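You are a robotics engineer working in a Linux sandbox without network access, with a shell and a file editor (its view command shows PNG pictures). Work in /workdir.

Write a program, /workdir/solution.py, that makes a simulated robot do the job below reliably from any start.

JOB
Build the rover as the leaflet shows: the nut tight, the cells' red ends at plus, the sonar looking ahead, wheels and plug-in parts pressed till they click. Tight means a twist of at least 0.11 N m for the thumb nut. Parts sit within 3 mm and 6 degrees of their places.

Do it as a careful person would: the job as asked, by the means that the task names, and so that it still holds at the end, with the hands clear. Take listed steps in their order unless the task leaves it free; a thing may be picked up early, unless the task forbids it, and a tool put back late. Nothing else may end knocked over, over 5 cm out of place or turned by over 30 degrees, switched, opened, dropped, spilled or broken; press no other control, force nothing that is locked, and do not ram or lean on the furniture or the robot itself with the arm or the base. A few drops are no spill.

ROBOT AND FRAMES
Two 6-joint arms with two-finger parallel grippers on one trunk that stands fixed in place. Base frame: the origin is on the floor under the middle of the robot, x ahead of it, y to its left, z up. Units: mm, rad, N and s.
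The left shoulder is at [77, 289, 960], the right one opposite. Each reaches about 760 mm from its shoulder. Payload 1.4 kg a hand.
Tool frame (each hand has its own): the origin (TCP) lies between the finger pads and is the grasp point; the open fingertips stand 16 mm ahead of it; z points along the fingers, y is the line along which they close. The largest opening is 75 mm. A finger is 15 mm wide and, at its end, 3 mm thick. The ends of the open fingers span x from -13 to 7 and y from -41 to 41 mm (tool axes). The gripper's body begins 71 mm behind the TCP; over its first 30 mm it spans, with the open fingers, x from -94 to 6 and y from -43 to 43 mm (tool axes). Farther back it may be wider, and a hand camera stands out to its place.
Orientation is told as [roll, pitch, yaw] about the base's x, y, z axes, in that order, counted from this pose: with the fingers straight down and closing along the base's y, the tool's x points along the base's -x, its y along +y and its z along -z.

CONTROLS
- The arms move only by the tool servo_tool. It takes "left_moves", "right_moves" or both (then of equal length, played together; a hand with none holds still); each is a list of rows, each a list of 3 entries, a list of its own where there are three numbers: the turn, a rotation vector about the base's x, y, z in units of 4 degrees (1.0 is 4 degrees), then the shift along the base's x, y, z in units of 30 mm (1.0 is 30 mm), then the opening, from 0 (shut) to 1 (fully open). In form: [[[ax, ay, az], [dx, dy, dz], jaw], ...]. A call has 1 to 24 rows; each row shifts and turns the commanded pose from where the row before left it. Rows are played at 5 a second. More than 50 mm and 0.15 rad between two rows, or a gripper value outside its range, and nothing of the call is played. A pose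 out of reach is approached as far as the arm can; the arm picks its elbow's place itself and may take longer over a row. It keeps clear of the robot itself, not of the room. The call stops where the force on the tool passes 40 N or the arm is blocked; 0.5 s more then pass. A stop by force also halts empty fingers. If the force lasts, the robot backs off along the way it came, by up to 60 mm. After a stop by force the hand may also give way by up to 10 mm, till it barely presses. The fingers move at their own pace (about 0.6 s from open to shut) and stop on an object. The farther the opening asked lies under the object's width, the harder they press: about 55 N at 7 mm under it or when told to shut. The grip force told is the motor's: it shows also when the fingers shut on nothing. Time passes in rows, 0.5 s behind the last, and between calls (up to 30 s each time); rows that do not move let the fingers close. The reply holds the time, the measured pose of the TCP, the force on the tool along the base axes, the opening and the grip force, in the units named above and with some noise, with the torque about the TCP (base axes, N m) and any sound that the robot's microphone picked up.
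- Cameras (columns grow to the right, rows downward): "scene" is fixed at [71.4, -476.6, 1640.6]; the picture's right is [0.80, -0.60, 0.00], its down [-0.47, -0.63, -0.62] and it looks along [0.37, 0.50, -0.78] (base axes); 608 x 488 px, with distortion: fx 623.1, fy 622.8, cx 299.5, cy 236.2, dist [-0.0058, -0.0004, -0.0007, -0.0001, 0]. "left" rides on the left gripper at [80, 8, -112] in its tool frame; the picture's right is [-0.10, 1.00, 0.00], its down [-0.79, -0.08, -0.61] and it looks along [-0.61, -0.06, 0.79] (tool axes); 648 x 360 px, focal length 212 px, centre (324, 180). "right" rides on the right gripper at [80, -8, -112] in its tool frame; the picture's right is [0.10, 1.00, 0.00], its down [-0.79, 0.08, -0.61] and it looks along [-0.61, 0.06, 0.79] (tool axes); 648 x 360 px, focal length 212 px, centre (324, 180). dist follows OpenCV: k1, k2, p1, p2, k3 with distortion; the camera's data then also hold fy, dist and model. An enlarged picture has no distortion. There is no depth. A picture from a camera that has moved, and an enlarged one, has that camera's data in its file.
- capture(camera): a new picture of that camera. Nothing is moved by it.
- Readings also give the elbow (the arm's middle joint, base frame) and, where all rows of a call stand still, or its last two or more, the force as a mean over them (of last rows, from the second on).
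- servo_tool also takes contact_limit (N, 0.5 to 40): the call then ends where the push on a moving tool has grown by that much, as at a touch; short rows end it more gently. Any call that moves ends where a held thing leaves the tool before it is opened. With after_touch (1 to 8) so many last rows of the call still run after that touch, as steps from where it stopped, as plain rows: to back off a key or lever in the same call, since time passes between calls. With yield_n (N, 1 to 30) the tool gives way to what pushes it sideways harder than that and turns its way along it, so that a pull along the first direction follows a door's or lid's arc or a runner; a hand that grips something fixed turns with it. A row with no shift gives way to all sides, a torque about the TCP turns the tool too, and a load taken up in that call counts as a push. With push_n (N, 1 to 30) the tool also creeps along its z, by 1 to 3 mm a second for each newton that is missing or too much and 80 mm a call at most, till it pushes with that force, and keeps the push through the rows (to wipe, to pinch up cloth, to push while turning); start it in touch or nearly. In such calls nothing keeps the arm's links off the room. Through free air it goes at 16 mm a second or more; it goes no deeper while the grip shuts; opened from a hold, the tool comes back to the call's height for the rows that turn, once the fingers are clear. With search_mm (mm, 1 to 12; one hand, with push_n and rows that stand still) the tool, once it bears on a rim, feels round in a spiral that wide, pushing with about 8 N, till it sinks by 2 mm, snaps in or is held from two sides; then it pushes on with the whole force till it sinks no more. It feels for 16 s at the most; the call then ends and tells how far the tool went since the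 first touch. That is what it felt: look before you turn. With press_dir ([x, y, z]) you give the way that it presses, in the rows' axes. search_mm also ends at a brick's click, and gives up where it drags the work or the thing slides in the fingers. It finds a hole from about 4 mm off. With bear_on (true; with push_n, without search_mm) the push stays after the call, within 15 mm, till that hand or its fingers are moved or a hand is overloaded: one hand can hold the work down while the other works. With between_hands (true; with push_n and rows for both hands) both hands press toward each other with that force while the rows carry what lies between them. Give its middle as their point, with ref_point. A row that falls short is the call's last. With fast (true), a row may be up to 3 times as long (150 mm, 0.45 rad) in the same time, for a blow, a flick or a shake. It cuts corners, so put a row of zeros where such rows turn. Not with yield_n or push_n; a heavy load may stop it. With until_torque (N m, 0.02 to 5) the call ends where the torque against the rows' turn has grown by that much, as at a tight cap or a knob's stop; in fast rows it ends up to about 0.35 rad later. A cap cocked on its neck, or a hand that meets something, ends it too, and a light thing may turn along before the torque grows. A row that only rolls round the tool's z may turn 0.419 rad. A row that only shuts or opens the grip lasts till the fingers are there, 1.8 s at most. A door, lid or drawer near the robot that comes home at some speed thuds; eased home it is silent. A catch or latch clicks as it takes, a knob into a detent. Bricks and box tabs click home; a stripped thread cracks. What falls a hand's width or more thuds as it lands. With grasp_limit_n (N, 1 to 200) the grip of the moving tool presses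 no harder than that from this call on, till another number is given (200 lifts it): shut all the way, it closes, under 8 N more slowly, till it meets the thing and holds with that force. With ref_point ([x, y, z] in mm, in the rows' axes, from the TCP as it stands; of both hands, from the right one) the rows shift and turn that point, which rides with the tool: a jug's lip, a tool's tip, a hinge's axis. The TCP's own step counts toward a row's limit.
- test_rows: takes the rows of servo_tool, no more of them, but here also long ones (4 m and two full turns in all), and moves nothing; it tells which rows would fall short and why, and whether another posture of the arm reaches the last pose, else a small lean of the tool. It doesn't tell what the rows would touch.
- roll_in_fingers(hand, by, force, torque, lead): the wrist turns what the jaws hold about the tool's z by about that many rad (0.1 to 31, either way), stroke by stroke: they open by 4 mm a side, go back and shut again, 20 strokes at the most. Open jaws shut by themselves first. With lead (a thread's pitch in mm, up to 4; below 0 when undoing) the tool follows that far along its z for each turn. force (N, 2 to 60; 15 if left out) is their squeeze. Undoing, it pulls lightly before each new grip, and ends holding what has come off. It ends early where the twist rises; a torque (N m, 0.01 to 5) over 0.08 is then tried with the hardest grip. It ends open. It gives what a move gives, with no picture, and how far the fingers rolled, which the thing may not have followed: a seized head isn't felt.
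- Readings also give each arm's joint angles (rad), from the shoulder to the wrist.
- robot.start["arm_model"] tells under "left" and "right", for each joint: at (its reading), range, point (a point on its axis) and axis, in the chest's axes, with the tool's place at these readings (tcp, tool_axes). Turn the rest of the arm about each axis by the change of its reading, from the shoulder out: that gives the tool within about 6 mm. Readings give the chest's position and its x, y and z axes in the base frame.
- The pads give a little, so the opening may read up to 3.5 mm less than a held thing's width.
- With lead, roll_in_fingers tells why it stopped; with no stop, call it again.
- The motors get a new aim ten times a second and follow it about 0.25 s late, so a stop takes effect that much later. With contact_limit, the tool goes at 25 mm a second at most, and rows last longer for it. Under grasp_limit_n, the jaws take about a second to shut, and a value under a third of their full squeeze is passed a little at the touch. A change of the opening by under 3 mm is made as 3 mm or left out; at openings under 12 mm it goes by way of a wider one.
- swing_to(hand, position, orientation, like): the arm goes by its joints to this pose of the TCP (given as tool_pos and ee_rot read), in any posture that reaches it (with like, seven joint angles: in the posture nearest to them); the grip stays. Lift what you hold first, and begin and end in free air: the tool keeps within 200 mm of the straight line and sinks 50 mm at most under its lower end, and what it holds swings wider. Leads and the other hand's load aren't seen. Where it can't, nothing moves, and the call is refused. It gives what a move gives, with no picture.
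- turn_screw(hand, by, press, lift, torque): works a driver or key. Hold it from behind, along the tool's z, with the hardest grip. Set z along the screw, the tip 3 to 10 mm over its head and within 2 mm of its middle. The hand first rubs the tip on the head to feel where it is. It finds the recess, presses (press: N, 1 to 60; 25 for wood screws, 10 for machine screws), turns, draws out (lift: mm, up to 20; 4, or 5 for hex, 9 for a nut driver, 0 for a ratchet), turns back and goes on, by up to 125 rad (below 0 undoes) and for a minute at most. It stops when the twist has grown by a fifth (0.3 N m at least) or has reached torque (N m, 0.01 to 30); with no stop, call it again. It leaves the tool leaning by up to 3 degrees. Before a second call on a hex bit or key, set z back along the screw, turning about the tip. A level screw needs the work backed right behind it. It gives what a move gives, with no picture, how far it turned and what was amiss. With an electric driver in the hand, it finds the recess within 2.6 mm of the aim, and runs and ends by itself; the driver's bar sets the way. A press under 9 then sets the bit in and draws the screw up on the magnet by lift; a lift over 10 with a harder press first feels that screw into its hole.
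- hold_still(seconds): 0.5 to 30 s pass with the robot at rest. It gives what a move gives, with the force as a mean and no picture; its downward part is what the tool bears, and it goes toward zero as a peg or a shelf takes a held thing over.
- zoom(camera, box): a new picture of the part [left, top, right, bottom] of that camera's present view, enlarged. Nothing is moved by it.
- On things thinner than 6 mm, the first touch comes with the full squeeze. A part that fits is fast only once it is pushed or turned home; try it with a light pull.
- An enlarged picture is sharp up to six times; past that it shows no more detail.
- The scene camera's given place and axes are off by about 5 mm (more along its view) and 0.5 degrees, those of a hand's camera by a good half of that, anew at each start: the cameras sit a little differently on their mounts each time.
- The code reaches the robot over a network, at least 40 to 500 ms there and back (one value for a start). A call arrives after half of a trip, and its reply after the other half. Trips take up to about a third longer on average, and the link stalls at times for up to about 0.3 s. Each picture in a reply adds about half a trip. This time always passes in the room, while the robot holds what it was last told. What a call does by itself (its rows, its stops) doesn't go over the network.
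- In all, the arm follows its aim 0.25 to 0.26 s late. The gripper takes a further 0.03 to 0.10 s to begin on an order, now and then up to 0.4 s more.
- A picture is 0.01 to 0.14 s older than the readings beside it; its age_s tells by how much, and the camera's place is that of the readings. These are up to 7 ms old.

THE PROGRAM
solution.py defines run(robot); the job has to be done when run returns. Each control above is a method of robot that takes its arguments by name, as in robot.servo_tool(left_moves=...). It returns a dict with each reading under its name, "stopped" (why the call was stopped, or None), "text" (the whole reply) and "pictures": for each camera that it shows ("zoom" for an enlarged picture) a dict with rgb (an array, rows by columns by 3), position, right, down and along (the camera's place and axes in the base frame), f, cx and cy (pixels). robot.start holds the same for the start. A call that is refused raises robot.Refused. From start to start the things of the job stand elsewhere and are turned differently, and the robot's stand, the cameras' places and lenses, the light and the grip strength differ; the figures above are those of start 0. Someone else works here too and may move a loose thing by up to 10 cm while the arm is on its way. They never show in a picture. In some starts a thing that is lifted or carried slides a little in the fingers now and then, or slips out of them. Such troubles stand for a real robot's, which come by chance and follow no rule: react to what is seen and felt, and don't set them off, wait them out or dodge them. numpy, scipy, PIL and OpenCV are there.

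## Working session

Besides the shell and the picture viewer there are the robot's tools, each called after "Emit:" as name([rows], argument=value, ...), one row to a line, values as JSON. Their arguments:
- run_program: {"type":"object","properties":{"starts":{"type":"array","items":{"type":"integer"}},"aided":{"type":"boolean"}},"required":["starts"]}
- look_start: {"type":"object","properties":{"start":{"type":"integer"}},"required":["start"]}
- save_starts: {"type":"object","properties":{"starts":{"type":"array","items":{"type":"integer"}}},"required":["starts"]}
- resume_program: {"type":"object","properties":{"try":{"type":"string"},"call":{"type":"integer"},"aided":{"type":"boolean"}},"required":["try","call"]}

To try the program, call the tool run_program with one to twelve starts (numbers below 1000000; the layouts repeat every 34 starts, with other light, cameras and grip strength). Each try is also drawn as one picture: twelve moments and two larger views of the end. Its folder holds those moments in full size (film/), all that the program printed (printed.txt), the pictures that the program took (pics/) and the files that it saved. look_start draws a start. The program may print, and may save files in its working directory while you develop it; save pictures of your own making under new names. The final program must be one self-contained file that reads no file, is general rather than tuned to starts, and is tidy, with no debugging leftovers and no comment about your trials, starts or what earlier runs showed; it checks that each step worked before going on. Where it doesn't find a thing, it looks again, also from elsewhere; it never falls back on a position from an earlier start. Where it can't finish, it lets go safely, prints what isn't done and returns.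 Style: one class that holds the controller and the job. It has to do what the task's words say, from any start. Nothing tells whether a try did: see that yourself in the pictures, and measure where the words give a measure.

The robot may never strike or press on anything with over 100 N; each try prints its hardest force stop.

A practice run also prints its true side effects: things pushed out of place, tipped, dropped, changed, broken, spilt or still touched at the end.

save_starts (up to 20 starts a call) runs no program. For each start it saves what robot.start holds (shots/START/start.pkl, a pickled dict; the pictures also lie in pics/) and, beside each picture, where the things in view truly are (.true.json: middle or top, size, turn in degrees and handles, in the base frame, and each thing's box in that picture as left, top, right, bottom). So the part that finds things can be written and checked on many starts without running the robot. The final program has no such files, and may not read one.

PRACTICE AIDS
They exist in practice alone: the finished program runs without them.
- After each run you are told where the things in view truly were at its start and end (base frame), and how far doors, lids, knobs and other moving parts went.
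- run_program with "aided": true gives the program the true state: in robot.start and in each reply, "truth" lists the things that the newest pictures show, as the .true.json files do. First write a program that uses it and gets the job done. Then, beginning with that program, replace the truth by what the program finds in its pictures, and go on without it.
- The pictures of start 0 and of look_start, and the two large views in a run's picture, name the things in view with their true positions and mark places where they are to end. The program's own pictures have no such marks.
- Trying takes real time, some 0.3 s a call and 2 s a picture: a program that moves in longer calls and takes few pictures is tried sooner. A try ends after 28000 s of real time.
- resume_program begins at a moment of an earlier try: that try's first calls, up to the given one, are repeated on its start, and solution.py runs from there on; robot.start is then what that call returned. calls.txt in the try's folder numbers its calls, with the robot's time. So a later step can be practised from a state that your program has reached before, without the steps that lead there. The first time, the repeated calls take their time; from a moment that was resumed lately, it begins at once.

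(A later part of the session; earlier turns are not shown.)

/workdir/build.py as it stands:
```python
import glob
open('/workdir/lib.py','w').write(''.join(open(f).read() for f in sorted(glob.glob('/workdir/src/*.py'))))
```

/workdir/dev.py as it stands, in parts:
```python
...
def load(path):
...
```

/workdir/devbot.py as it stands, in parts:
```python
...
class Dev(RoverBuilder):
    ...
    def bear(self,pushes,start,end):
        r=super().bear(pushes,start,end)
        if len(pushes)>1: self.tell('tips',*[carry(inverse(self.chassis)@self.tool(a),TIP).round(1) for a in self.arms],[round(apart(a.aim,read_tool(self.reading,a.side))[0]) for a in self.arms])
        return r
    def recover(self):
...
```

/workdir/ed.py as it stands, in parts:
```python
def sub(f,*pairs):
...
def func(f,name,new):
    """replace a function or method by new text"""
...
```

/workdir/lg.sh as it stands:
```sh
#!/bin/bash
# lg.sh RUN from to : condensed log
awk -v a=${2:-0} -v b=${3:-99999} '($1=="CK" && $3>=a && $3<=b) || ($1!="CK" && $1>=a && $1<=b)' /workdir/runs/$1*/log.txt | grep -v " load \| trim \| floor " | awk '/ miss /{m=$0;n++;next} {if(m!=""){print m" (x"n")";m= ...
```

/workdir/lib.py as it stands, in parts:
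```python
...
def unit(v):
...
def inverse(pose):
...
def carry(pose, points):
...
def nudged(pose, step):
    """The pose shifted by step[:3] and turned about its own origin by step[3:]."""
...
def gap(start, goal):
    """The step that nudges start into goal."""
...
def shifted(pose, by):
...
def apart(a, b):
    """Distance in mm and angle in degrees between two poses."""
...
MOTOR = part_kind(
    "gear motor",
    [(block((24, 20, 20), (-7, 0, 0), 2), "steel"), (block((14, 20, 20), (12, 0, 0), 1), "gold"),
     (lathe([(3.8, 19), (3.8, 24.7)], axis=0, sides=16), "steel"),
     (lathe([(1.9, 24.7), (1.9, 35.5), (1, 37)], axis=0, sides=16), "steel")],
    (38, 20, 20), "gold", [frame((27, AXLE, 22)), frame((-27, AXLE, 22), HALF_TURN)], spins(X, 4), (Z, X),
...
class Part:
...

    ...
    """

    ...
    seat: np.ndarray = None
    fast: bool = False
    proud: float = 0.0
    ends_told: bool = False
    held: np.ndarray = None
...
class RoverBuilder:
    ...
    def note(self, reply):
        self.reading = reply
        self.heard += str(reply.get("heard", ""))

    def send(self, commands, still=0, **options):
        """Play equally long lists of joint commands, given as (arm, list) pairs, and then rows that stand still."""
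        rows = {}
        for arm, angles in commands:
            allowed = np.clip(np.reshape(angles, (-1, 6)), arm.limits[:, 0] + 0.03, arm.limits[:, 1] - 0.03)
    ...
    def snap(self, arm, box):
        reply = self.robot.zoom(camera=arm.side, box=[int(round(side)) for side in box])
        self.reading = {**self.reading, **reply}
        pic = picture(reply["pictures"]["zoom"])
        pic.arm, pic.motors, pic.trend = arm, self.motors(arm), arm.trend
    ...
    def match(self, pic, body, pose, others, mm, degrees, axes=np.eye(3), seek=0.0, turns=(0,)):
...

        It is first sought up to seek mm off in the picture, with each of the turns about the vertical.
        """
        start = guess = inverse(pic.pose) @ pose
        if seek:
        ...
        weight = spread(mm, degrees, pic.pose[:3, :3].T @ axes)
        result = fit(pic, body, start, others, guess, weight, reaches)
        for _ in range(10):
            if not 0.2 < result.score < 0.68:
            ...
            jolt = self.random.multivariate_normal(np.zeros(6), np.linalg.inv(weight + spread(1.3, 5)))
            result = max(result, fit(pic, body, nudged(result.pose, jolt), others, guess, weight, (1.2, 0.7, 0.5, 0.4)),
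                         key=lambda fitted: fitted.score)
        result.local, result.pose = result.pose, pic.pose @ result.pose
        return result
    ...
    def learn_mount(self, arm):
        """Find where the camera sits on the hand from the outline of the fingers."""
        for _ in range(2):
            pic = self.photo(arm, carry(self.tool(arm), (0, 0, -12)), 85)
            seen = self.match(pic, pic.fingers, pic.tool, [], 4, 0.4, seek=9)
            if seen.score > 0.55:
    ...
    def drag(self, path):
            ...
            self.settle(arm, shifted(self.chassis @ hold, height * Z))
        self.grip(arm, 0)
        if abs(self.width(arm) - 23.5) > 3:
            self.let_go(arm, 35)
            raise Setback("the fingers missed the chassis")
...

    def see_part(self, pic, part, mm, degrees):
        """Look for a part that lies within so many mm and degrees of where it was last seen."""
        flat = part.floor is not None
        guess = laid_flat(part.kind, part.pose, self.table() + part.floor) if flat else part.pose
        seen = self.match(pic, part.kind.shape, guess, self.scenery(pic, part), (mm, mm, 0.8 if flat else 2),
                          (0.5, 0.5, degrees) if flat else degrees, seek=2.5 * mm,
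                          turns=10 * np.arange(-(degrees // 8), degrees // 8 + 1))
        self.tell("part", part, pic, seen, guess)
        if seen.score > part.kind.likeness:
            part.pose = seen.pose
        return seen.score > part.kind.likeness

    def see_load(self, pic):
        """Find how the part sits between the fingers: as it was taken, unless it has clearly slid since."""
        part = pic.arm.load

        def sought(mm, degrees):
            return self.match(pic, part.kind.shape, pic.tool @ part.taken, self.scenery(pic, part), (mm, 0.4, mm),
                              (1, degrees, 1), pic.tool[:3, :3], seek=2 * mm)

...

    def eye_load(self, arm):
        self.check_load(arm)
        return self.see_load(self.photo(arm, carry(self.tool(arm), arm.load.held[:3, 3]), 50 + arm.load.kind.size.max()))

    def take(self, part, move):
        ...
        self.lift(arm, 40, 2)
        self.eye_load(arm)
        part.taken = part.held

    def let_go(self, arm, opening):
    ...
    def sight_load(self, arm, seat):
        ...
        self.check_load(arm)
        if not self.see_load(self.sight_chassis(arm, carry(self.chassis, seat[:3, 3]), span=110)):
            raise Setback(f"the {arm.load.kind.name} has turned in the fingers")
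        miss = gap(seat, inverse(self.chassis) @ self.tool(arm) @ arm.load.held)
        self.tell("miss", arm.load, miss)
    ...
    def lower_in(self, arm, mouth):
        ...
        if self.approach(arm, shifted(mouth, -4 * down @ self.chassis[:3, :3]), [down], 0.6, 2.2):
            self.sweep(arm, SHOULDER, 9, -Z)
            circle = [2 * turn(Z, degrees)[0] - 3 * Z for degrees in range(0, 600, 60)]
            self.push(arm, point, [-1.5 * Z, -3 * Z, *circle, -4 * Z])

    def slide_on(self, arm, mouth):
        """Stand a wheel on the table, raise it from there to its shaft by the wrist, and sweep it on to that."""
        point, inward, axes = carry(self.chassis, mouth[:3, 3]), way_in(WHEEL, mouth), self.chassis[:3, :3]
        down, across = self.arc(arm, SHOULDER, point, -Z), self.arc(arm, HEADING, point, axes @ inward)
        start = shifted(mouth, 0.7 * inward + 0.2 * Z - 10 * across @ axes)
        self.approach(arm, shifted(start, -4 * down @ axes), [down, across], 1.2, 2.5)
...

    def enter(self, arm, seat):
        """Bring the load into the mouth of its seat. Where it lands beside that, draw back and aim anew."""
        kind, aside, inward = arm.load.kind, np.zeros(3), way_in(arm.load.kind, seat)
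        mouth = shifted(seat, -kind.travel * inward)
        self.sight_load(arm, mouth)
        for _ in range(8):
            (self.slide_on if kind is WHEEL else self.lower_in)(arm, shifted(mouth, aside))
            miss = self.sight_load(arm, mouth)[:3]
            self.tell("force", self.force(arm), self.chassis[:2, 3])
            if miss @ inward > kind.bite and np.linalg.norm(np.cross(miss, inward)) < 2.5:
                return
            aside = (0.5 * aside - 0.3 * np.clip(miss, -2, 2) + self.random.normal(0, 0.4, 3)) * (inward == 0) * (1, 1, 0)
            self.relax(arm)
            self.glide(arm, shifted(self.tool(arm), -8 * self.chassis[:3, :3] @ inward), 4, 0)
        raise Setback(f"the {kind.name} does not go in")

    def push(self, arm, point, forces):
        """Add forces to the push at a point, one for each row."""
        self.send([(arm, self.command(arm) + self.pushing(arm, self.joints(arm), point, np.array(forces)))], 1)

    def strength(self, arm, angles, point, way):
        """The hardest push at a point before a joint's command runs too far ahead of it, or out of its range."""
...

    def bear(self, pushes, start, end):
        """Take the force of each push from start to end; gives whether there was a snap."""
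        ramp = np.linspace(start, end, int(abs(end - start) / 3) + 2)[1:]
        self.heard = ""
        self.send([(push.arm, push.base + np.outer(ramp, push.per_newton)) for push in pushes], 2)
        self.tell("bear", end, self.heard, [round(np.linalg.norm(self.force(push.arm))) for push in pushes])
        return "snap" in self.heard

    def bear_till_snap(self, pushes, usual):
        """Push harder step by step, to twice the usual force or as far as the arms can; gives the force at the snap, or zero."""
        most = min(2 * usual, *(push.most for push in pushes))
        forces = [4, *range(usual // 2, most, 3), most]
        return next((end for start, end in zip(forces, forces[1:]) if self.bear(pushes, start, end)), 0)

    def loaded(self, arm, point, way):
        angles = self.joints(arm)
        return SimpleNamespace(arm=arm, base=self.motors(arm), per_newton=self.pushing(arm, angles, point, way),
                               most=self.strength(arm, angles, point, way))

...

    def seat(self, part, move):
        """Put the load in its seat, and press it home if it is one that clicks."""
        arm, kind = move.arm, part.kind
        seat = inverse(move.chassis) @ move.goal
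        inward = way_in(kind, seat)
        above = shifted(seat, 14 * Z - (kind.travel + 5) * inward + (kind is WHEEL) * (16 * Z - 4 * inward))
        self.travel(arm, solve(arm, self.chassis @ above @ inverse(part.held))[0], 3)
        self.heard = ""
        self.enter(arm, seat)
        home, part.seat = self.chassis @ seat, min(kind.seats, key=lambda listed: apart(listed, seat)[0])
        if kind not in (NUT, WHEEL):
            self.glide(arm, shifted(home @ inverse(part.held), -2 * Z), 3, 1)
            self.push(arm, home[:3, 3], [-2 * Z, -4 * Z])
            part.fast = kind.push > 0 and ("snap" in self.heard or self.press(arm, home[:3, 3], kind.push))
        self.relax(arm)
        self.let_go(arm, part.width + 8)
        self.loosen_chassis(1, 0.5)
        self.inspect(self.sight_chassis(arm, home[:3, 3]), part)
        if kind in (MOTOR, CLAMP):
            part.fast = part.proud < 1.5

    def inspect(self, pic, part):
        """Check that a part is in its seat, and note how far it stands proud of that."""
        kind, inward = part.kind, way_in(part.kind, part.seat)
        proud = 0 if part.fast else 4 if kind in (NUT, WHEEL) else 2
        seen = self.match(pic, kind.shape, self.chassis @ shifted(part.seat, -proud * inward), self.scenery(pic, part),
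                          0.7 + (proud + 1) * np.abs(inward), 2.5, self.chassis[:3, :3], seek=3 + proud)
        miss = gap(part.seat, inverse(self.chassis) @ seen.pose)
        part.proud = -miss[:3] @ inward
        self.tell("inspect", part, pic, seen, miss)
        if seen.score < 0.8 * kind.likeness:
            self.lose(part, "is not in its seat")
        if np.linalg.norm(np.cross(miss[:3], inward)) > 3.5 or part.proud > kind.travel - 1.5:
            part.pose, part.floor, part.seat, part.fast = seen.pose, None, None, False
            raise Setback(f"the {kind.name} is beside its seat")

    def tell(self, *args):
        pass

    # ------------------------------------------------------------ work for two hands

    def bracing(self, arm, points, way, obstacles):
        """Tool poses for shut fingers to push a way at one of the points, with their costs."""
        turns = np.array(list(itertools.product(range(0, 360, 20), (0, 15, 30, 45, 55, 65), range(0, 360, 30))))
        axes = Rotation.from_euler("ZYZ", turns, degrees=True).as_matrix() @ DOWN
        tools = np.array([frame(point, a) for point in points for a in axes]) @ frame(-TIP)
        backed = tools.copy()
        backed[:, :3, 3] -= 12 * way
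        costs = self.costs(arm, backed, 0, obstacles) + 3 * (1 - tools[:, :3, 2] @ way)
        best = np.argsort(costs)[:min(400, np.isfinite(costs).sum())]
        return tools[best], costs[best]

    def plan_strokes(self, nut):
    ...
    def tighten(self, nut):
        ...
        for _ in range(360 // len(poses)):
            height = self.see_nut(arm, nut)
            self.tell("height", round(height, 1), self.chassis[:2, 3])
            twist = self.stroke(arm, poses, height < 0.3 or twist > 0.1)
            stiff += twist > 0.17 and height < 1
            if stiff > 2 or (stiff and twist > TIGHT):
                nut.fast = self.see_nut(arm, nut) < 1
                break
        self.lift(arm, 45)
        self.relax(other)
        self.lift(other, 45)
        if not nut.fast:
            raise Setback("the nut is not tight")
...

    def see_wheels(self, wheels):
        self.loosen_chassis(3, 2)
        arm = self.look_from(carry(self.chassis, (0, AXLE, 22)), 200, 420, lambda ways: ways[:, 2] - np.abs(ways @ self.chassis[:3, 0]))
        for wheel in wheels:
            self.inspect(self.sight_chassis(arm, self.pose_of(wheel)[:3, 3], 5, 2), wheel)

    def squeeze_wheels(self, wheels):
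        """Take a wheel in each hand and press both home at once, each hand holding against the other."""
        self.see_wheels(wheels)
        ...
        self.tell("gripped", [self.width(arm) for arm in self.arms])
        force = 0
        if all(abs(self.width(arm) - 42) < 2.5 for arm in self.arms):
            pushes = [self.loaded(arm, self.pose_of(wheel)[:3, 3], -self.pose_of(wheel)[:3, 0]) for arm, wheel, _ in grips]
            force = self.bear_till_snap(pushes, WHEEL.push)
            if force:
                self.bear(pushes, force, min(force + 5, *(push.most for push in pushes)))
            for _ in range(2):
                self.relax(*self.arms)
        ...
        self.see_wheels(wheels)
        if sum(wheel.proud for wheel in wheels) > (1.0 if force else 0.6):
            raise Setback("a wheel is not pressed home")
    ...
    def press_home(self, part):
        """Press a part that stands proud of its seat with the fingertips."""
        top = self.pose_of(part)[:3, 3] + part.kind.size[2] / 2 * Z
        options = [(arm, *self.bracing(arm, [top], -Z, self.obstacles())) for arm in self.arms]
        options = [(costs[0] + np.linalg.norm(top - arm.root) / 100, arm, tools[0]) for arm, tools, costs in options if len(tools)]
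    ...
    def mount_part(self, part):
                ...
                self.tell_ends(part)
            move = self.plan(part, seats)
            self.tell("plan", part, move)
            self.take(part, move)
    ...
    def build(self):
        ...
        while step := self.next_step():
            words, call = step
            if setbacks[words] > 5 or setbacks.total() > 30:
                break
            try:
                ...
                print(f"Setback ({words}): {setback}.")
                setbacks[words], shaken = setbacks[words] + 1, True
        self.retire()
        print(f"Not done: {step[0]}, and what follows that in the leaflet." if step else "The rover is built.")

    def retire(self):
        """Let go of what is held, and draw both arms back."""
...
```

View /workdir/tmp/m.png

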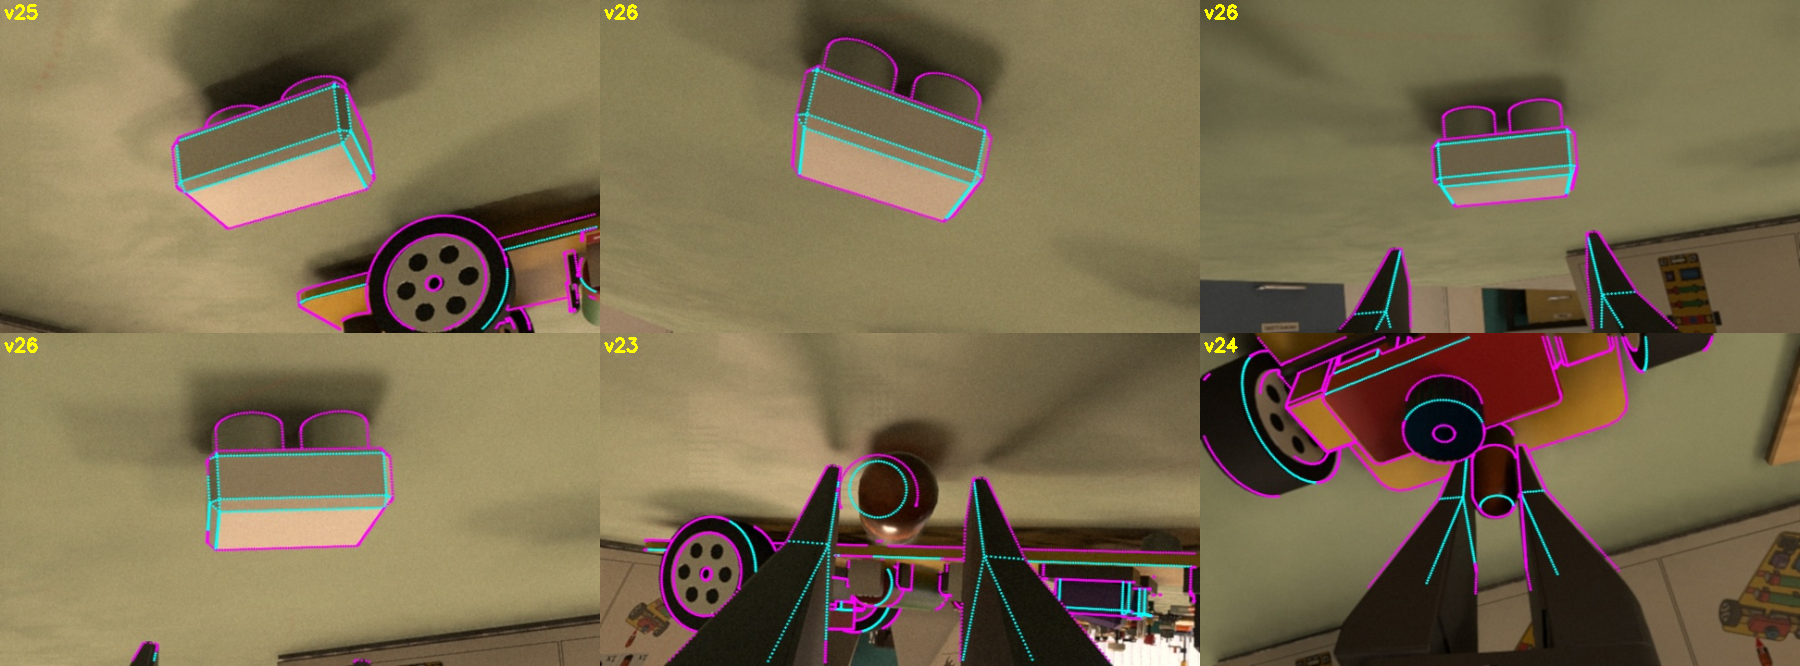

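```bash
cd /workdir; cat > /tmp/e.py <<'E'
from ed import *
# sounds
sub('g_see.py','''        self.reading = {**self.reading, **reply}
''','''        self.note({**self.reading, "heard": "", **reply})
''')
sub('f_motion.py','''        self.heard += str(reply.get("heard", ""))
''','''        self.heard += str(reply.get("heard", ""))

    def clicked(self):
        """Whether something has snapped home in this step, and nothing has popped out since."""
        return self.heard.rfind("snap") > self.heard.rfind("pop")
''')
sub('f_motion.py','''    fast: bool = False
''','''    fast: bool = False
    has_clicked: bool = False
''')
func('i_handle.py','bear','''
    def bear(self, pushes, start, end):
        """Take the force of each push from start to end."""
        ramp = np.linspace(start, end, int(abs(end - start) / 3) + 2)[1:]
        self.send([(push.arm, push.base + np.outer(ramp, push.per_newton)) for push in pushes], 2)
        self.tell("bear", end, [round(np.linalg.norm(self.force(push.arm))) for push in pushes])
''')
func('i_handle.py','bear_till_snap','''
    def bear_till_snap(self, pushes, usual):
        """Push harder step by step till there is a snap, or to twice the usual force if the arms can; gives the force."""
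        force, most = 4, min(2 * usual, *(push.most for push in pushes))
        for harder in (*range(usual // 2, most, 3), most):
            if not self.clicked():
                self.bear(pushes, force, harder)
                force = harder
        return force
''')
func('i_handle.py','press','''
    def press(self, arm, point, kind):
        """Push a part down at a point, till it clicks if it is one that does."""
        self.push(arm, point, [-2 * Z, -4 * Z])
        if kind.push:
            self.bear_till_snap([self.loaded(arm, point, -Z)], kind.push)
''')
func('i_handle.py','seat','''
    def seat(self, part, move):
        """Put the load in its seat, and press it home unless it is one that takes both hands."""
        arm, kind = move.arm, part.kind
        seat = inverse(move.chassis) @ move.goal
        inward = way_in(kind, seat)
        above = shifted(seat, 14 * Z - (kind.travel + 5) * inward + (kind is WHEEL) * (16 * Z - 4 * inward))
        self.travel(arm, solve(arm, self.chassis @ above @ inverse(part.held))[0], 3)
        self.enter(arm, seat)
        home, part.seat = self.chassis @ seat, min(kind.seats, key=lambda listed: apart(listed, seat)[0])
        if kind not in (NUT, WHEEL):
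            self.glide(arm, shifted(home @ inverse(part.held), -2 * Z), 3, 1)
            self.press(arm, home[:3, 3], kind)
        self.relax(arm)
        self.let_go(arm, part.width + 8)
        self.loosen_chassis(1, 0.5)
        part.fast = part.has_clicked = self.clicked() and kind.push > 0 and kind is not WHEEL
        if not part.fast:
            self.inspect(self.sight_chassis(arm, home[:3, 3]), part)
            part.fast = kind in (MOTOR, CLAMP) and part.proud < 1.5
''')
func('i_handle.py','inspect','''
    def inspect(self, pic, part):
        """Check that a part is in its seat, if need be from elsewhere too, and note how far it stands proud of that."""
        kind, inward = part.kind, way_in(part.kind, part.seat)
        proud = 0 if part.fast else 4 if kind in (NUT, WHEEL) else 2
        for looks_left in (2, 1, 0):
            seen = self.match(pic, kind.shape, self.chassis @ shifted(part.seat, -proud * inward), self.scenery(pic, part),
                              0.7 + (proud + 1) * np.abs(inward), 2.5, self.chassis[:3, :3], seek=3 + proud)
            miss = gap(part.seat, inverse(self.chassis) @ seen.pose)
            part.proud = -miss[:3] @ inward
            self.tell("inspect", part, pic, seen, miss)
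            if seen.score > 0.8 * kind.likeness and np.linalg.norm(np.cross(miss[:3], inward)) < 3.5 and part.proud < kind.travel - 1.5:
                return
            if looks_left:
                pic = self.view_seat(part)
        if seen.score < 0.8 * kind.likeness:
            self.lose(part, "is not in its seat")
        self.unseat(part, seen.pose, "is beside its seat")

    def view_seat(self, part):
        """A picture of a part's seat from some new side."""
        place, slant = self.pose_of(part)[:3, 3], Z + 0.7 * unit(self.random.normal(size=3) * (1, 1, 0))
        for arm in self.arms:
            if self.tool(arm)[2, 3] < self.table() + 70:
                self.lift(arm, 45)
        return self.sight_chassis(self.look_from(place, 170, 350, lambda ways: ways @ slant), place, 5, 2)

    def unseat(self, part, pose, how):
        part.pose, part.floor, part.seat, part.fast, part.has_clicked = pose, None, None, False, False
        raise Setback(f"the {part.kind.name} {how}")
''')
func('i_handle.py','see_load','''
    def see_load(self, pic, doubt=0.12):
        """Find how the part sits between the fingers: as it was taken, unless a slide fits better by more than doubt.

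        The picture tells little of a shift along the line of sight, so a slide is taken to be mostly downward.
        """
        part, across = pic.arm.load, pic.tool[:3, 1]
        pose = pic.tool @ part.taken

        def sought(way, mm, degrees):
            side = unit(np.cross(across, way))
            return self.match(pic, part.kind.shape, pose, self.scenery(pic, part), mm, (1, degrees, 1),
                              np.c_[side, across, np.cross(side, across)], seek=2 * max(mm))

        seen = sought(pose[:3, 3] - pic.pose[:3, 3], (0.8, 0.4, 0.25), 2)
        if seen.mark + doubt < 0.92 and (slid := sought(Z, (1.3, 0.4, 4), 10)).mark > max(seen.mark + doubt, part.kind.likeness):
            seen, part.taken = slid, inverse(pic.tool) @ slid.pose
            self.tell("slid", round(slid.score, 2), np.round(gap(pose, slid.pose) * (1, 1, 1, 57, 57, 57), 1))
        self.tell("load", part, pic, seen)
        part.held = inverse(pic.tool) @ seen.pose if seen.score > 0.8 * part.kind.likeness else part.taken
''')
sub('i_handle.py','''    def eye_load(self, arm):
        self.check_load(arm)
        return self.see_load(self.photo(arm, carry(self.tool(arm), arm.load.held[:3, 3]), 50 + arm.load.kind.size.max()))''',
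'''    def eye_load(self, arm, **options):
        self.check_load(arm)
        self.see_load(self.photo(arm, carry(self.tool(arm), arm.load.held[:3, 3]), 50 + arm.load.kind.size.max()), **options)
        arm.load.taken = arm.load.held''')
sub('i_handle.py','''        self.eye_load(arm)
        part.taken = part.held
''','''        self.eye_load(arm)
''')
sub('i_handle.py','''        if not self.see_load(self.sight_chassis(arm, carry(self.chassis, seat[:3, 3]), span=110)):
            raise Setback(f"the {arm.load.kind.name} has turned in the fingers")
''','''        self.see_load(self.sight_chassis(arm, carry(self.chassis, seat[:3, 3]), span=110))
''')
sub('i_handle.py','''        self.grip(arm, 0)
        self.line_up(arm, start''','''        self.grip(arm, 0)
        self.eye_load(arm, doubt=-0.1)
        self.line_up(arm, start''')
func('i_handle.py','see_part','''
    def see_part(self, pic, part, mm, degrees):
        """Look for a part that lies within so many mm and degrees of where it was last seen, or failing that nearby."""
        flat, others = part.floor is not None, self.scenery(pic, part)
        guess = laid_flat(part.kind, part.pose, self.table() + part.floor) if flat else part.pose

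        def sought(mm, degrees):
            return self.match(pic, part.kind.shape, guess, others, (mm, mm, 0.8 if flat else 2),
                              (0.5, 0.5, degrees) if flat else degrees, seek=2.5 * mm,
                              turns=10 * np.arange(-(degrees // 8), degrees // 8 + 1))

        seen = sought(mm, degrees)
        if seen.score < 0.7 and (moved := sought(12, 24)).score > max(seen.score + 0.12, part.kind.likeness):
            seen = moved
        self.tell("part", part, pic, seen, guess)
        if seen.score > 0.75 * part.kind.likeness:
            part.pose = seen.pose
        return seen.score > 0.75 * part.kind.likeness
''')
func('i_handle.py','enter','''
    def enter(self, arm, seat):
        """Bring the load into the mouth of its seat. Where it lands beside that, draw back and aim anew.

        Later aims differ mostly along the line of sight, in which the part's place in the fingers is least sure.
        """
        kind, drift, inward = arm.load.kind, np.zeros(3), way_in(arm.load.kind, seat)
        mouth = shifted(seat, -kind.travel * inward)
        self.sight_load(arm, mouth)
        sight = unit((mouth[:3, 3] - (inverse(self.chassis) @ self.tool(arm) @ self.mount(arm))[:3, 3]) * (inward == 0))
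        for mm in (0, 0, 0.9, -0.9, 1.6, -1.6, 0.5, -0.5):
            (self.slide_on if kind is WHEEL else self.lower_in)(arm, shifted(mouth, mm * sight + drift))
            miss = self.sight_load(arm, mouth)[:3]
            self.tell("force", self.force(arm), self.chassis[:2, 3])
            if self.clicked() or (miss @ inward > kind.bite and np.linalg.norm(np.cross(miss, inward)) < 2.5):
                return
            drift = (0.5 * drift - 0.3 * np.clip(miss - mm * sight, -2, 2) + self.random.normal(0, 0.25, 3)) * (inward == 0) * (1, 1, 0)
            self.relax(arm)
            self.glide(arm, shifted(self.tool(arm), -8 * self.chassis[:3, :3] @ inward), 4, 0)
        raise Setback(f"the {kind.name} does not go in")
''')
sub('g_see.py','''        result = fit(pic, body, start, others, guess, weight, reaches)
''','''
        def fitted(start, reaches):
            result = fit(pic, body, start, others, guess, weight, reaches)
            result.mark = result.score - 0.006 * gap(guess, result.pose) @ weight @ gap(guess, result.pose)
            return result

        result = fitted(start, reaches)
''')
sub('g_see.py','''            result = max(result, fit(pic, body, nudged(result.pose, jolt), others, guess, weight, (1.2, 0.7, 0.5, 0.4)),
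                         key=lambda fitted: fitted.score)
''','''            result = max(result, fitted(nudged(result.pose, jolt), (1.2, 0.7, 0.5, 0.4)), key=lambda tried: tried.mark)
''')
sub('g_see.py','''with each of the turns about the vertical.
''','''with each of the turns about the vertical.
        The result's mark is its score, less a little for how far it lies from the guess.
''')
sub('j_steps.py','''            if force:
                self.bear(pushes, force, min(force + 5, *(push.most for push in pushes)))
''','''            self.bear(pushes, force, min(force + 5, *(push.most for push in pushes)))
''')
sub('j_steps.py','''        force = 0
        if all(abs''','''        if all(abs''')
sub('j_steps.py','(1.0 if force else 0.6)','(1.0 if self.clicked() else 0.6)')
sub('j_steps.py','''        self.heard = ""
        self.sweep(arm, SHOULDER, 9, -Z)
        snapped = "snap" in self.heard or self.press(arm, top, part.kind.push or 6)
        self.lift(arm, 45)
        self.inspect(self.sight_chassis(arm, top), part)
        part.fast = snapped or part.proud < 0.6
        if not part.fast:
            raise Setback(f"the {part.kind.name} does not click")''','''        self.sweep(arm, SHOULDER, 9, -Z)
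        self.press(arm, top, part.kind)
        self.relax(arm)
        self.lift(arm, 45)
        if not self.clicked():
            self.inspect(self.sight_chassis(arm, top), part)
            if part.proud > 1.5 or (part.kind.push and not part.has_clicked):
                self.unseat(part, shifted(self.pose_of(part), 2 * Z), "does not go home")
        part.fast = part.has_clicked = True''')
sub('k_job.py','''            move = self.plan(part, seats)
''','''            move = self.plan(part, seats)
''')
sub('k_job.py','''            words, call = step
''','''            words, call = step
            self.heard, held_fast = "", [part for part in self.parts if part.fast and part.kind.push]
''')
sub('k_job.py','''                setbacks[words], shaken = setbacks[words] + 1, True
''','''                setbacks[words], shaken = setbacks[words] + 1, True
            finally:
                for part in held_fast if "pop" in self.heard else ():
                    part.fast = False
''')
sub('devbot.py','''        r=super().bear(pushes,start,end)
        if len(pushes)>1: self.tell('tips',*[carry(inverse(self.chassis)@self.tool(a),TIP).round(1) for a in self.arms],[round(apart(a.aim,read_tool(self.reading,a.side))[0]) for a in self.arms])
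        return r''','''        super().bear(pushes,start,end)''') if 0 else None
E
PYTHONPATH=. python3 /tmp/e.py && python3 build.py && python3 -m pyflakes lib.py 2>&1 | head; grep -n "heard" src/*.py; sed -n '/def take/,/def let_go/p' src/i_handle.py | tail -8; grep -n " 178[34]\.[0-9] s" runs/059_start0/calls.txt
```

```text
python3.13: No module named pyflakes
src/f_motion.py:47:        self.robot, self.reading, self.heard = robot, dict(robot.start), ""
src/f_motion.py:118:        self.heard += str(reply.get("heard", ""))
src/f_motion.py:122:        return self.heard.rfind("snap") > self.heard.rfind("pop")
src/g_see.py:14:        self.note({**self.reading, "heard": "", **reply})
src/j_steps.py:69:        self.tell("twist", firm, done, round(twist, 2), self.width(arm), self.heard)
src/k_job.py:122:            self.heard, held_fast = "", [part for part in self.parts if part.fast and part.kind.push]
src/k_job.py:137:                for part in held_fast if "pop" in self.heard else ():
        if not -4.5 < self.width(arm) - hold.width < 1.5:
            self.let_go(arm, hold.width + 12)
            self.lose(part, "was missed by the fingers")
        arm.load, part.width = part, self.width(arm)
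        self.lift(arm, 40, 2)
        self.eye_load(arm)

    def let_go(self, arm, opening):
954:954 1783.9 s servo_tool
955:955 1784.3 s zoom
```

```bash
cd /workdir; cat > /tmp/e.py <<'E'
from ed import *
func('i_handle.py','inspect','''
    def see_seated(self, pic, part):
        """Look for a part in its seat, and note how far it stands proud of that."""
        kind, inward = part.kind, way_in(part.kind, part.seat)
        proud = 0 if part.fast else 4 if kind in (NUT, WHEEL) else 2
        seen = self.match(pic, kind.shape, self.chassis @ shifted(part.seat, -proud * inward), self.scenery(pic, part),
                          0.7 + (proud + 1) * np.abs(inward), 2.5, self.chassis[:3, :3], seek=3 + proud)
        miss = gap(part.seat, inverse(self.chassis) @ seen.pose)
        self.tell("inspect", part, pic, seen, miss)
        part.proud, seen.shown = -miss[:3] @ inward, seen.score > 0.8 * kind.likeness
        seen.seated = seen.shown and np.linalg.norm(np.cross(miss[:3], inward)) < 3.5 and -2.5 < part.proud < kind.travel - 1.5
        return seen

    def inspect(self, part, pic=None):
        """Make sure that a part is in its seat, looking from up to three sides."""
        for pic in (pic, None, None):
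            seen = self.see_seated(pic or self.view_seat(part), part)
            if seen.seated:
                return
        if not seen.shown:
            self.lose(part, "is not in its seat")
        self.unseat(part, seen.pose, "is beside its seat")
''')
func('i_handle.py','view_seat','''
    def view_seat(self, part, slant=0.7):
        """A picture of a part's seat from above, slanting to some side."""
        place, best = self.pose_of(part)[:3, 3], Z + slant * unit(self.random.normal(size=3) * (1, 1, 0))
        return self.sight_chassis(self.look_from(place, 170, 350, lambda ways: ways @ best), place, 5, 2)
''')
sub('i_handle.py','''self.clicked() and kind.push > 0 and kind is not WHEEL
''','''self.clicked() and kind.push > 0
''')
sub('i_handle.py','self.inspect(self.sight_chassis(arm, home[:3, 3]), part)','self.inspect(part, self.sight_chassis(arm, home[:3, 3]))')
func('j_steps.py','see_nut','''
    def nut_is_down(self, arm, nut):
        """Whether the nut may have reached its seat."""
        seen = self.see_seated(self.sight_chassis(arm, self.pose_of(nut)[:3, 3], 5, 2, 110), nut)
        return not seen.seated or nut.proud < 0.3
''')
sub('j_steps.py','''            height = self.see_nut(arm, nut)
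            self.tell("height", round(height, 1), self.chassis[:2, 3])
            twist = self.stroke(arm, poses, height < 0.3 or twist > 0.1)
            stiff += twist > 0.17 and height < 1
            if stiff > 2 or (stiff and twist > TIGHT):
                nut.fast = self.see_nut(arm, nut) < 1
                break
        self.lift(arm, 45)
        self.relax(other)
        self.lift(other, 45)
''','''            firm = self.nut_is_down(arm, nut) or twist > 0.1
            twist = self.stroke(arm, poses, firm)
            stiff += firm and twist > 0.17
            if tight := stiff > 2 or (firm and twist > TIGHT):
                break
        self.lift(arm, 45)
        self.relax(other)
        self.lift(other, 45)
        self.inspect(nut, self.sight_chassis(arm, self.pose_of(nut)[:3, 3], 5, 2, 110))
        nut.fast = tight and nut.proud < 1
''')
func('j_steps.py','see_wheels','''
    def see_wheels(self, wheels):
        self.loosen_chassis(3, 2)
        for wheel in wheels:
            wheel.fast = False
            self.inspect(wheel, self.view_seat(wheel, 0))
''')
sub('j_steps.py','''        if sum(wheel.proud for wheel in wheels) > (1.0 if self.clicked() else 0.6):
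            raise Setback("a wheel is not pressed home")
        for wheel in wheels:
            wheel.fast = True
''','''        for wheel in wheels:
            wheel.fast = wheel.has_clicked and sum(wheel.proud for wheel in wheels) < 1.2
        if not all(wheel.fast for wheel in wheels):
            raise Setback("a wheel is not pressed home")
''')
sub('j_steps.py','''            for _ in range(2):
                self.relax(*self.arms)
''','''            for wheel in wheels:
                wheel.has_clicked |= self.clicked()
                self.relax(*self.arms)
''')
sub('j_steps.py','''        top = self.pose_of(part)[:3, 3] + part.kind.size[2] / 2 * Z
''','''        self.inspect(part)
        top = self.pose_of(part)[:3, 3] + part.kind.size[2] / 2 * Z
''')
sub('j_steps.py','''        self.inspect(self.sight_chassis(arm, top), part)
        self.settle''','''        self.sight_chassis(arm, top)
        self.settle''')
sub('j_steps.py','self.inspect(self.sight_chassis(arm, top), part)','self.inspect(part, self.sight_chassis(arm, top))')
sub('j_steps.py','''            for wheel in wheels:
                wheel.has_clicked |= self.clicked()
                self.relax(*self.arms)
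''','''            for wheel in wheels:
                wheel.has_clicked |= self.clicked()
            for _ in range(2):
                self.relax(*self.arms)
''')
sub('devbot.py','''        r=super().bear(pushes,start,end)
        if len(pushes)>1: self.tell('tips',*[carry(inverse(self.chassis)@self.tool(a),TIP).round(1) for a in self.arms],[round(apart(a.aim,read_tool(self.reading,a.side))[0]) for a in self.arms])
        return r''','''        super().bear(pushes,start,end)''') if 0 else None
E
PYTHONPATH=. python3 /tmp/e.py && python3 - <<'E'
import re
s=open('/workdir/devbot.py').read()
s=re.sub(r"    def bear\(self,pushes,start,end\):\n.*?return r\n","",s,flags=re.S)
open('/workdir/devbot.py','w').write(s)
E
python3 build.py && cat > chk.py <<'E'
"""poor man's lint: undefined names and self attributes in lib.py (or given file)"""
import ast,sys,builtins,re
f=sys.argv[1] if len(sys.argv)>1 else 'lib.py'; src=open(f).read(); t=ast.parse(src)
top=set(dir(builtins))
for n in t.body:
    if isinstance(n,(ast.FunctionDef,ast.ClassDef)): top.add(n.name)
    elif isinstance(n,(ast.Import,ast.ImportFrom)): top|={(a.asname or a.name).split('.')[0] for a in n.names}
    else: top|={x.id for x in ast.walk(n) if isinstance(x,ast.Name) and isinstance(x.ctx,ast.Store)}
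fs=[n for n in t.body if isinstance(n,ast.FunctionDef)]+[m for c in t.body if isinstance(c,ast.ClassDef) for m in c.body if isinstance(m,ast.FunctionDef)]
for fn in fs:
    loc={x.id for x in ast.walk(fn) if isinstance(x,ast.Name) and isinstance(x.ctx,ast.Store)}|{a.arg for a in ast.walk(fn) if isinstance(a,ast.arg)}|{x.name for x in ast.walk(fn) if isinstance(x,(ast.FunctionDef,ast.ExceptHandler))}
    used={x.id for x in ast.walk(fn) if isinstance(x,ast.Name) and isinstance(x.ctx,ast.Load)}
    for x in used-loc-top: print('undefined',fn.name,x)
    for x in loc-used-{'_','self',fn.name,None}: print('unused',fn.name,x)
A={x.attr for x in ast.walk(t) if isinstance(x,ast.Attribute) and isinstance(x.ctx,ast.Store)}|{fn.name for fn in fs}
for x in {x.attr for x in ast.walk(t) if isinstance(x,ast.Attribute) and isinstance(x.value,ast.Name) and x.value.id=='self'}-A: print('no self.',x)
for n in sorted((top-set(dir(builtins)))|{fn.name for fn in fs}):
    if len(re.findall(r'\b%s\b'%n,src))<2: print('never used',n)
E
python3 chk.py
```

```text
unused blobs count
unused tell args
never used RoverBuilder
never used __init__
never used build
```

Emit:
resume_program(try="059_start0", call=955)

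```text
start 0: the program ran to its end; ended at 2577 s after 412 calls; force stops 0; side effects: none; picture: runs/060_start0/film.png
truly, at the start (base frame, mm): rover chassis middle [507.0, 52.0, 766.0], turned -86.0 degrees; gear motor middle [324.0, 139.0, 750.0], turned -94.0 degrees; gear motor middle [442.0, -109.0, 750.0], turned -83.0 degrees; motor clamp middle [496.0, 405.0, 746.0], turned 164.0 degrees; rover wheel middle [604.0, 314.0, 768.0], turned 172.0 degrees; round cell middle [556.0, 280.0, 755.0], turned -98.0 degrees; line sensor middle [515.0, -271.0, 747.0], turned 39.0 degrees; rover wheel middle [592.0, 235.0, 768.0], turned 172.0 degrees; round cell middle [517.0, 286.0, 755.0], turned -98.0 degrees; line sensor middle [657.0, -219.0, 747.0], turned -36.0 degrees; thumb nut middle [552.0, 157.0, 747.0], turned 19.0 degrees; rover controller middle [457.0, -218.0, 748.0], turned -76.0 degrees; radio module middle [442.0, -38.0, 748.0], turned 40.0 degrees; sonar module middle [510.0, -75.0, 750.0], turned 175.0 degrees; tail lamp middle [593.0, -98.0, 748.0], turned -86.0 degrees; wheel rest middle [563.0, 279.0, 747.0], turned -98.0 degrees
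truly, at the end (base frame, mm): rover chassis middle [427.0, 100.0, 766.0], turned -93.0 degrees; gear motor middle [497.0, 131.0, 762.0], turned 23.0 degrees; gear motor middle [494.0, 60.0, 762.0], turned -94.0 degrees; motor clamp middle [495.0, 96.0, 774.0], turned 88.0 degrees; rover wheel middle [492.0, 33.0, 762.0], turned -3.0 degrees; round cell middle [446.0, 98.0, 761.0], turned -93.0 degrees; line sensor middle [322.0, 142.0, 765.0], turned 177.0 degrees; rover wheel middle [499.0, 155.0, 762.0], turned 177.0 degrees; round cell middle [404.0, 101.0, 761.0], turned -93.0 degrees; line sensor middle [318.0, 68.0, 765.0], turned 177.0 degrees; thumb nut middle [496.0, 96.0, 788.0], turned 163.0 degrees; rover controller middle [362.0, 123.0, 760.0], turned 87.0 degrees; radio module middle [359.0, 72.0, 760.0], turned 87.0 degrees; sonar module middle [316.0, 106.0, 766.0], turned -93.0 degrees; tail lamp middle [537.0, 93.0, 770.0], turned -16.0 degrees; small propeller middle [355.0, 645.0, 746.0], turned -86.0 degrees
from /workdir/runs/059_start0/ck_988_1783.9.pkl 1784.3
Setback (mount the sonar): the sonar is not where it was.
Setback (mount the sonar): the sonar is not where it was.
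The rover is built.
```

```bash
cd /workdir; ./lg.sh 060 | grep -v " bear \|part .* 0\.[6-9]" | cut -c1-100; R=runs/060_start0; python3 at.py 060 3 500 2480 2540 2556 2562 2570 2577
```

```text
CK 988 1784 mount the radio
1784.3 plan radio left SEAT [6. 6.] 18.0
1812.9 grip 18.0 17.3 [0.3 0. 0.7 -0. 0.6 0. ]
1833.3 miss [0.1 -1.1 -3. -1.7 0.4 -0.5] (x4)
1833.3 force [-0.3 1.1 5.8] [429.36 94.95]
1842.7 heard snap
CK 1021 1849 mount the line sensor
1858.7 ends [69.6 0. ]
1858.7 plan line sensor right [381. 221.] [39. 51.] 14.0
1884.6 grip 14.0 13.0 [1.1 0. 0.8 -0. 0.5 -0. ]
1907.5 plan line sensor left SEAT [0. 0.] 14.0
1932.8 grip 14.0 13.0 [-0.3 0. -1. 0. 0. 0. ]
1949.3 miss [-0.3 0.5 -7. -1.1 0.6 0.6] (x3)
1949.3 force [-0.9 -0.3 2.7] [428.97 95.46]
1975.9 heard snap
CK 1089 1978 mount the line sensor
1988.8 ends [47.2 0. ]
1988.8 plan line sensor right [383. -49.] [36. 36.] 26.0
2011.7 grip 26.0 25.2 [3.3 0. 0.6 0. -0.1 -0. ]
2014.2 slid 0.89 [1.1 -0.3 4.1 0.5 -0.8 -0.3]
2032.2 plan line sensor right [381. 223.] [39. 51.] 14.0
2048.7 grip 14.0 13.0 [0.1 0. 0.8 0. 0.6 0. ]
2074.7 plan line sensor left SEAT [0. 0.] 14.0
2100.5 grip 14.0 13.0 [0.2 0. 1.3 -0. 0.1 0. ]
2123.3 miss [-0.2 0.2 -7.1 -3.2 1.4 0.5] (x5)
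2123.3 force [-1.7 0.9 3.9] [427.94 98.29]
2137.2 heard snap
CK 1176 2143 mount the tail lamp
2143.1 plan tail lamp right [383. -49.] [24. 24.] 35.0
2171.4 grip 35.0 34.2 [-0.5 0. -1.4 0. 0.3 -0. ]
2191.3 plan tail lamp right [383. -49.] [48. 42.] 15.6
2209.5 grip 15.6 14.4 [-0.8 0. 0.3 0. -0. -0. ]
2234.1 plan tail lamp left SEAT [12. 12.] 15.6
2262.7 grip 15.6 15.1 [0.5 0. -1.4 -0. 0.2 0. ]
2293.2 miss [-0.9 -0.8 -0.7 0.4 1.2 0. ] (x7)
2293.2 force [-2.9 1.5 5.9] [429.64 95.38]
2325.2 miss [0.3 0.9 -9.3 -0.9 1.6 -0.3] (x8)
2325.2 force [-1.2 1.2 3.4] [425.78 97.25]
2334.3 heard snap
CK 1281 2340 mount the sonar
2352.0 ends [16.4 -37.9]
2352.0 plan sonar right [383. -49.] [12. 12.] 28.0
2368.6 part sonar 0.59 508 [-0.1 0.5 0.3 0.1 -0. 0. ] sw 0.01
2371.9 grip 28.0 27.0 [0.1 0. -0.5 -0. -0.2 0. ]
2405.4 part sonar 0.42 650 [-1. -0.9 1. -0.1 -0.1 -0.1] sw 0.01
2405.4 ends [-23.6 -31.8]
2405.4 plan sonar left [381. 225.] [51. 39.] 36.0
2410.2 part sonar 0.44 608 [-0.1 -1.8 1.5 -0.2 -0.3 -0.4] sw 0.06
2418.8 part sonar 0.42 484 [-0.4 0.4 1.7 0.1 -0.1 1.3] sw -0.02
2422.0 grip 36.0 35.3 [0.4 0. 0.8 -0. 0. -0. ]
2447.8 part sonar 0.51 486 [-0.6 -0.4 0.3 0.1 0.1 -0.4] sw 0.06
2454.3 part sonar 0.23 689 [6.9 3.6 0.4 -0.1 -0. -5. ] sw 0.12
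2454.3 recover
CK 1343 2465 find the sonar
2469.4 clue sonar 0.43 [381. 231. 756.] [0. 1. -0.]
2469.4 clue sonar 0.43 [379. 223. 756.] [0. -0. 1.]
2469.4 clue sonar 0.63 [658. 229. 756.] [0. 1. -0.]
CK 1349 2469 mount the sonar
2480.7 part sonar 0.27 662 [2.7 -9.8 0.5 -0.2 -0.1 -0.9] sw -0.02
2480.7 recover
CK 1357 2493 find the sonar
2497.9 clue sonar 0.44 [376. 223. 754.] [-0. 1. -0.]
2497.9 clue sonar 0.82 [384. 224. 759.] [0.01 -0.01 -1. ]
CK 1362 2498 mount the sonar
2506.5 part sonar 0.41 700 [-5. 2. -0.1 0.3 -0. 1.2] sw 0.06
2506.5 ends [-39.8 -82.8]
2506.5 plan sonar left SEAT [0. 0.] 36.0
2517.5 part sonar 0.36 700 [3. -2.3 0.2 0.2 -0.2 -0.3] sw 0.09
2524.1 part sonar 0.43 700 [-0.9 0.4 0.3 0.2 -0.2 1.4] sw -0.03
2527.6 grip 36.0 34.9 [-0.9 0. 0.6 0. -0.2 -0. ]
2549.6 miss [-0.3 1.6 -4.4 -0.5 0.3 0.4] (x4)
2549.6 force [0.7 -0.5 6.3] [424.91 98.24]
2563.1 heard snap
```

View /workdir/runs/060_start0/film.png

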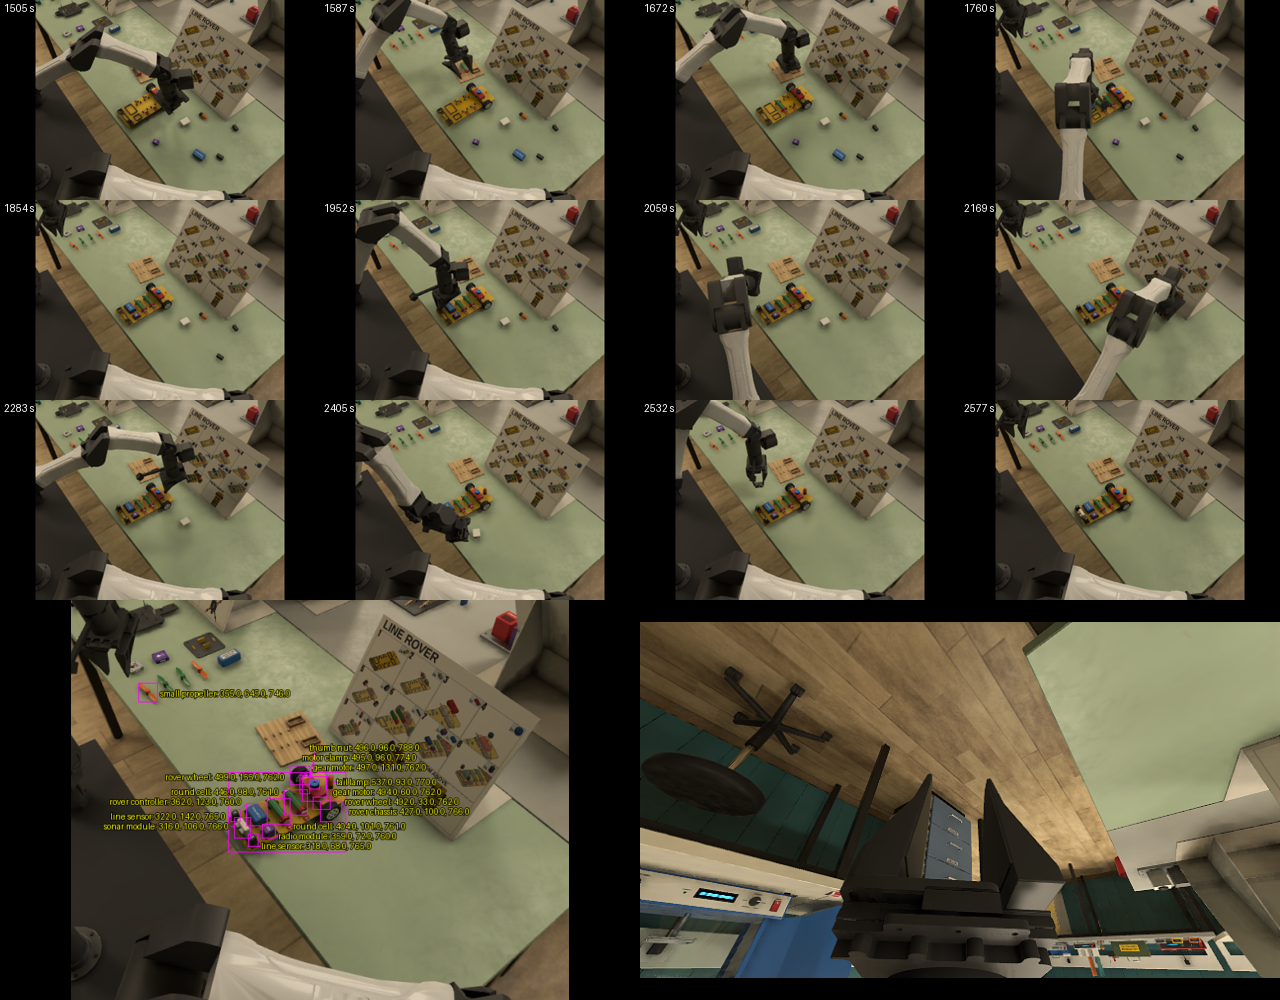

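```bash
cd /workdir; R=runs/060_start0; ls $R | grep "^v2[45]" | tr '\n' ' '; python3 at.py 060 3 600 2447.8 2454 2506 2517 2524 2549; cp tmp/m.png tmp/a.png; python3 mont.py tmp/b.png 3 600 $R/v2447_part.jpg $R/v2454_part.jpg $R/v2506_part.jpg $R/v2517_part.jpg $R/v2524_part.jpg $R/v2469_sonar_0.63.jpg; python3 -c "
import cv2,numpy as np
cv2.imwrite('tmp/m.png',np.vstack([cv2.imread('tmp/a.png'),cv2.imread('tmp/b.png')]))"
```

```text
v2405_part.jpg v2410_part.jpg v2418_part.jpg v2433_load.jpg v2447_part.jpg v2454_part.jpg v2469_sonar_0.43.jpg v2469_sonar_0.63.jpg v2480_part.jpg v2497_sonar_0.44.jpg v2497_sonar_0.82.jpg v2506_part.jpg v2517_part.jpg v2524_part.jpg v2530_load.jpg v2536_load.jpg v2539_load.jpg v2542_load.jpg v2549_load.jpg 
```

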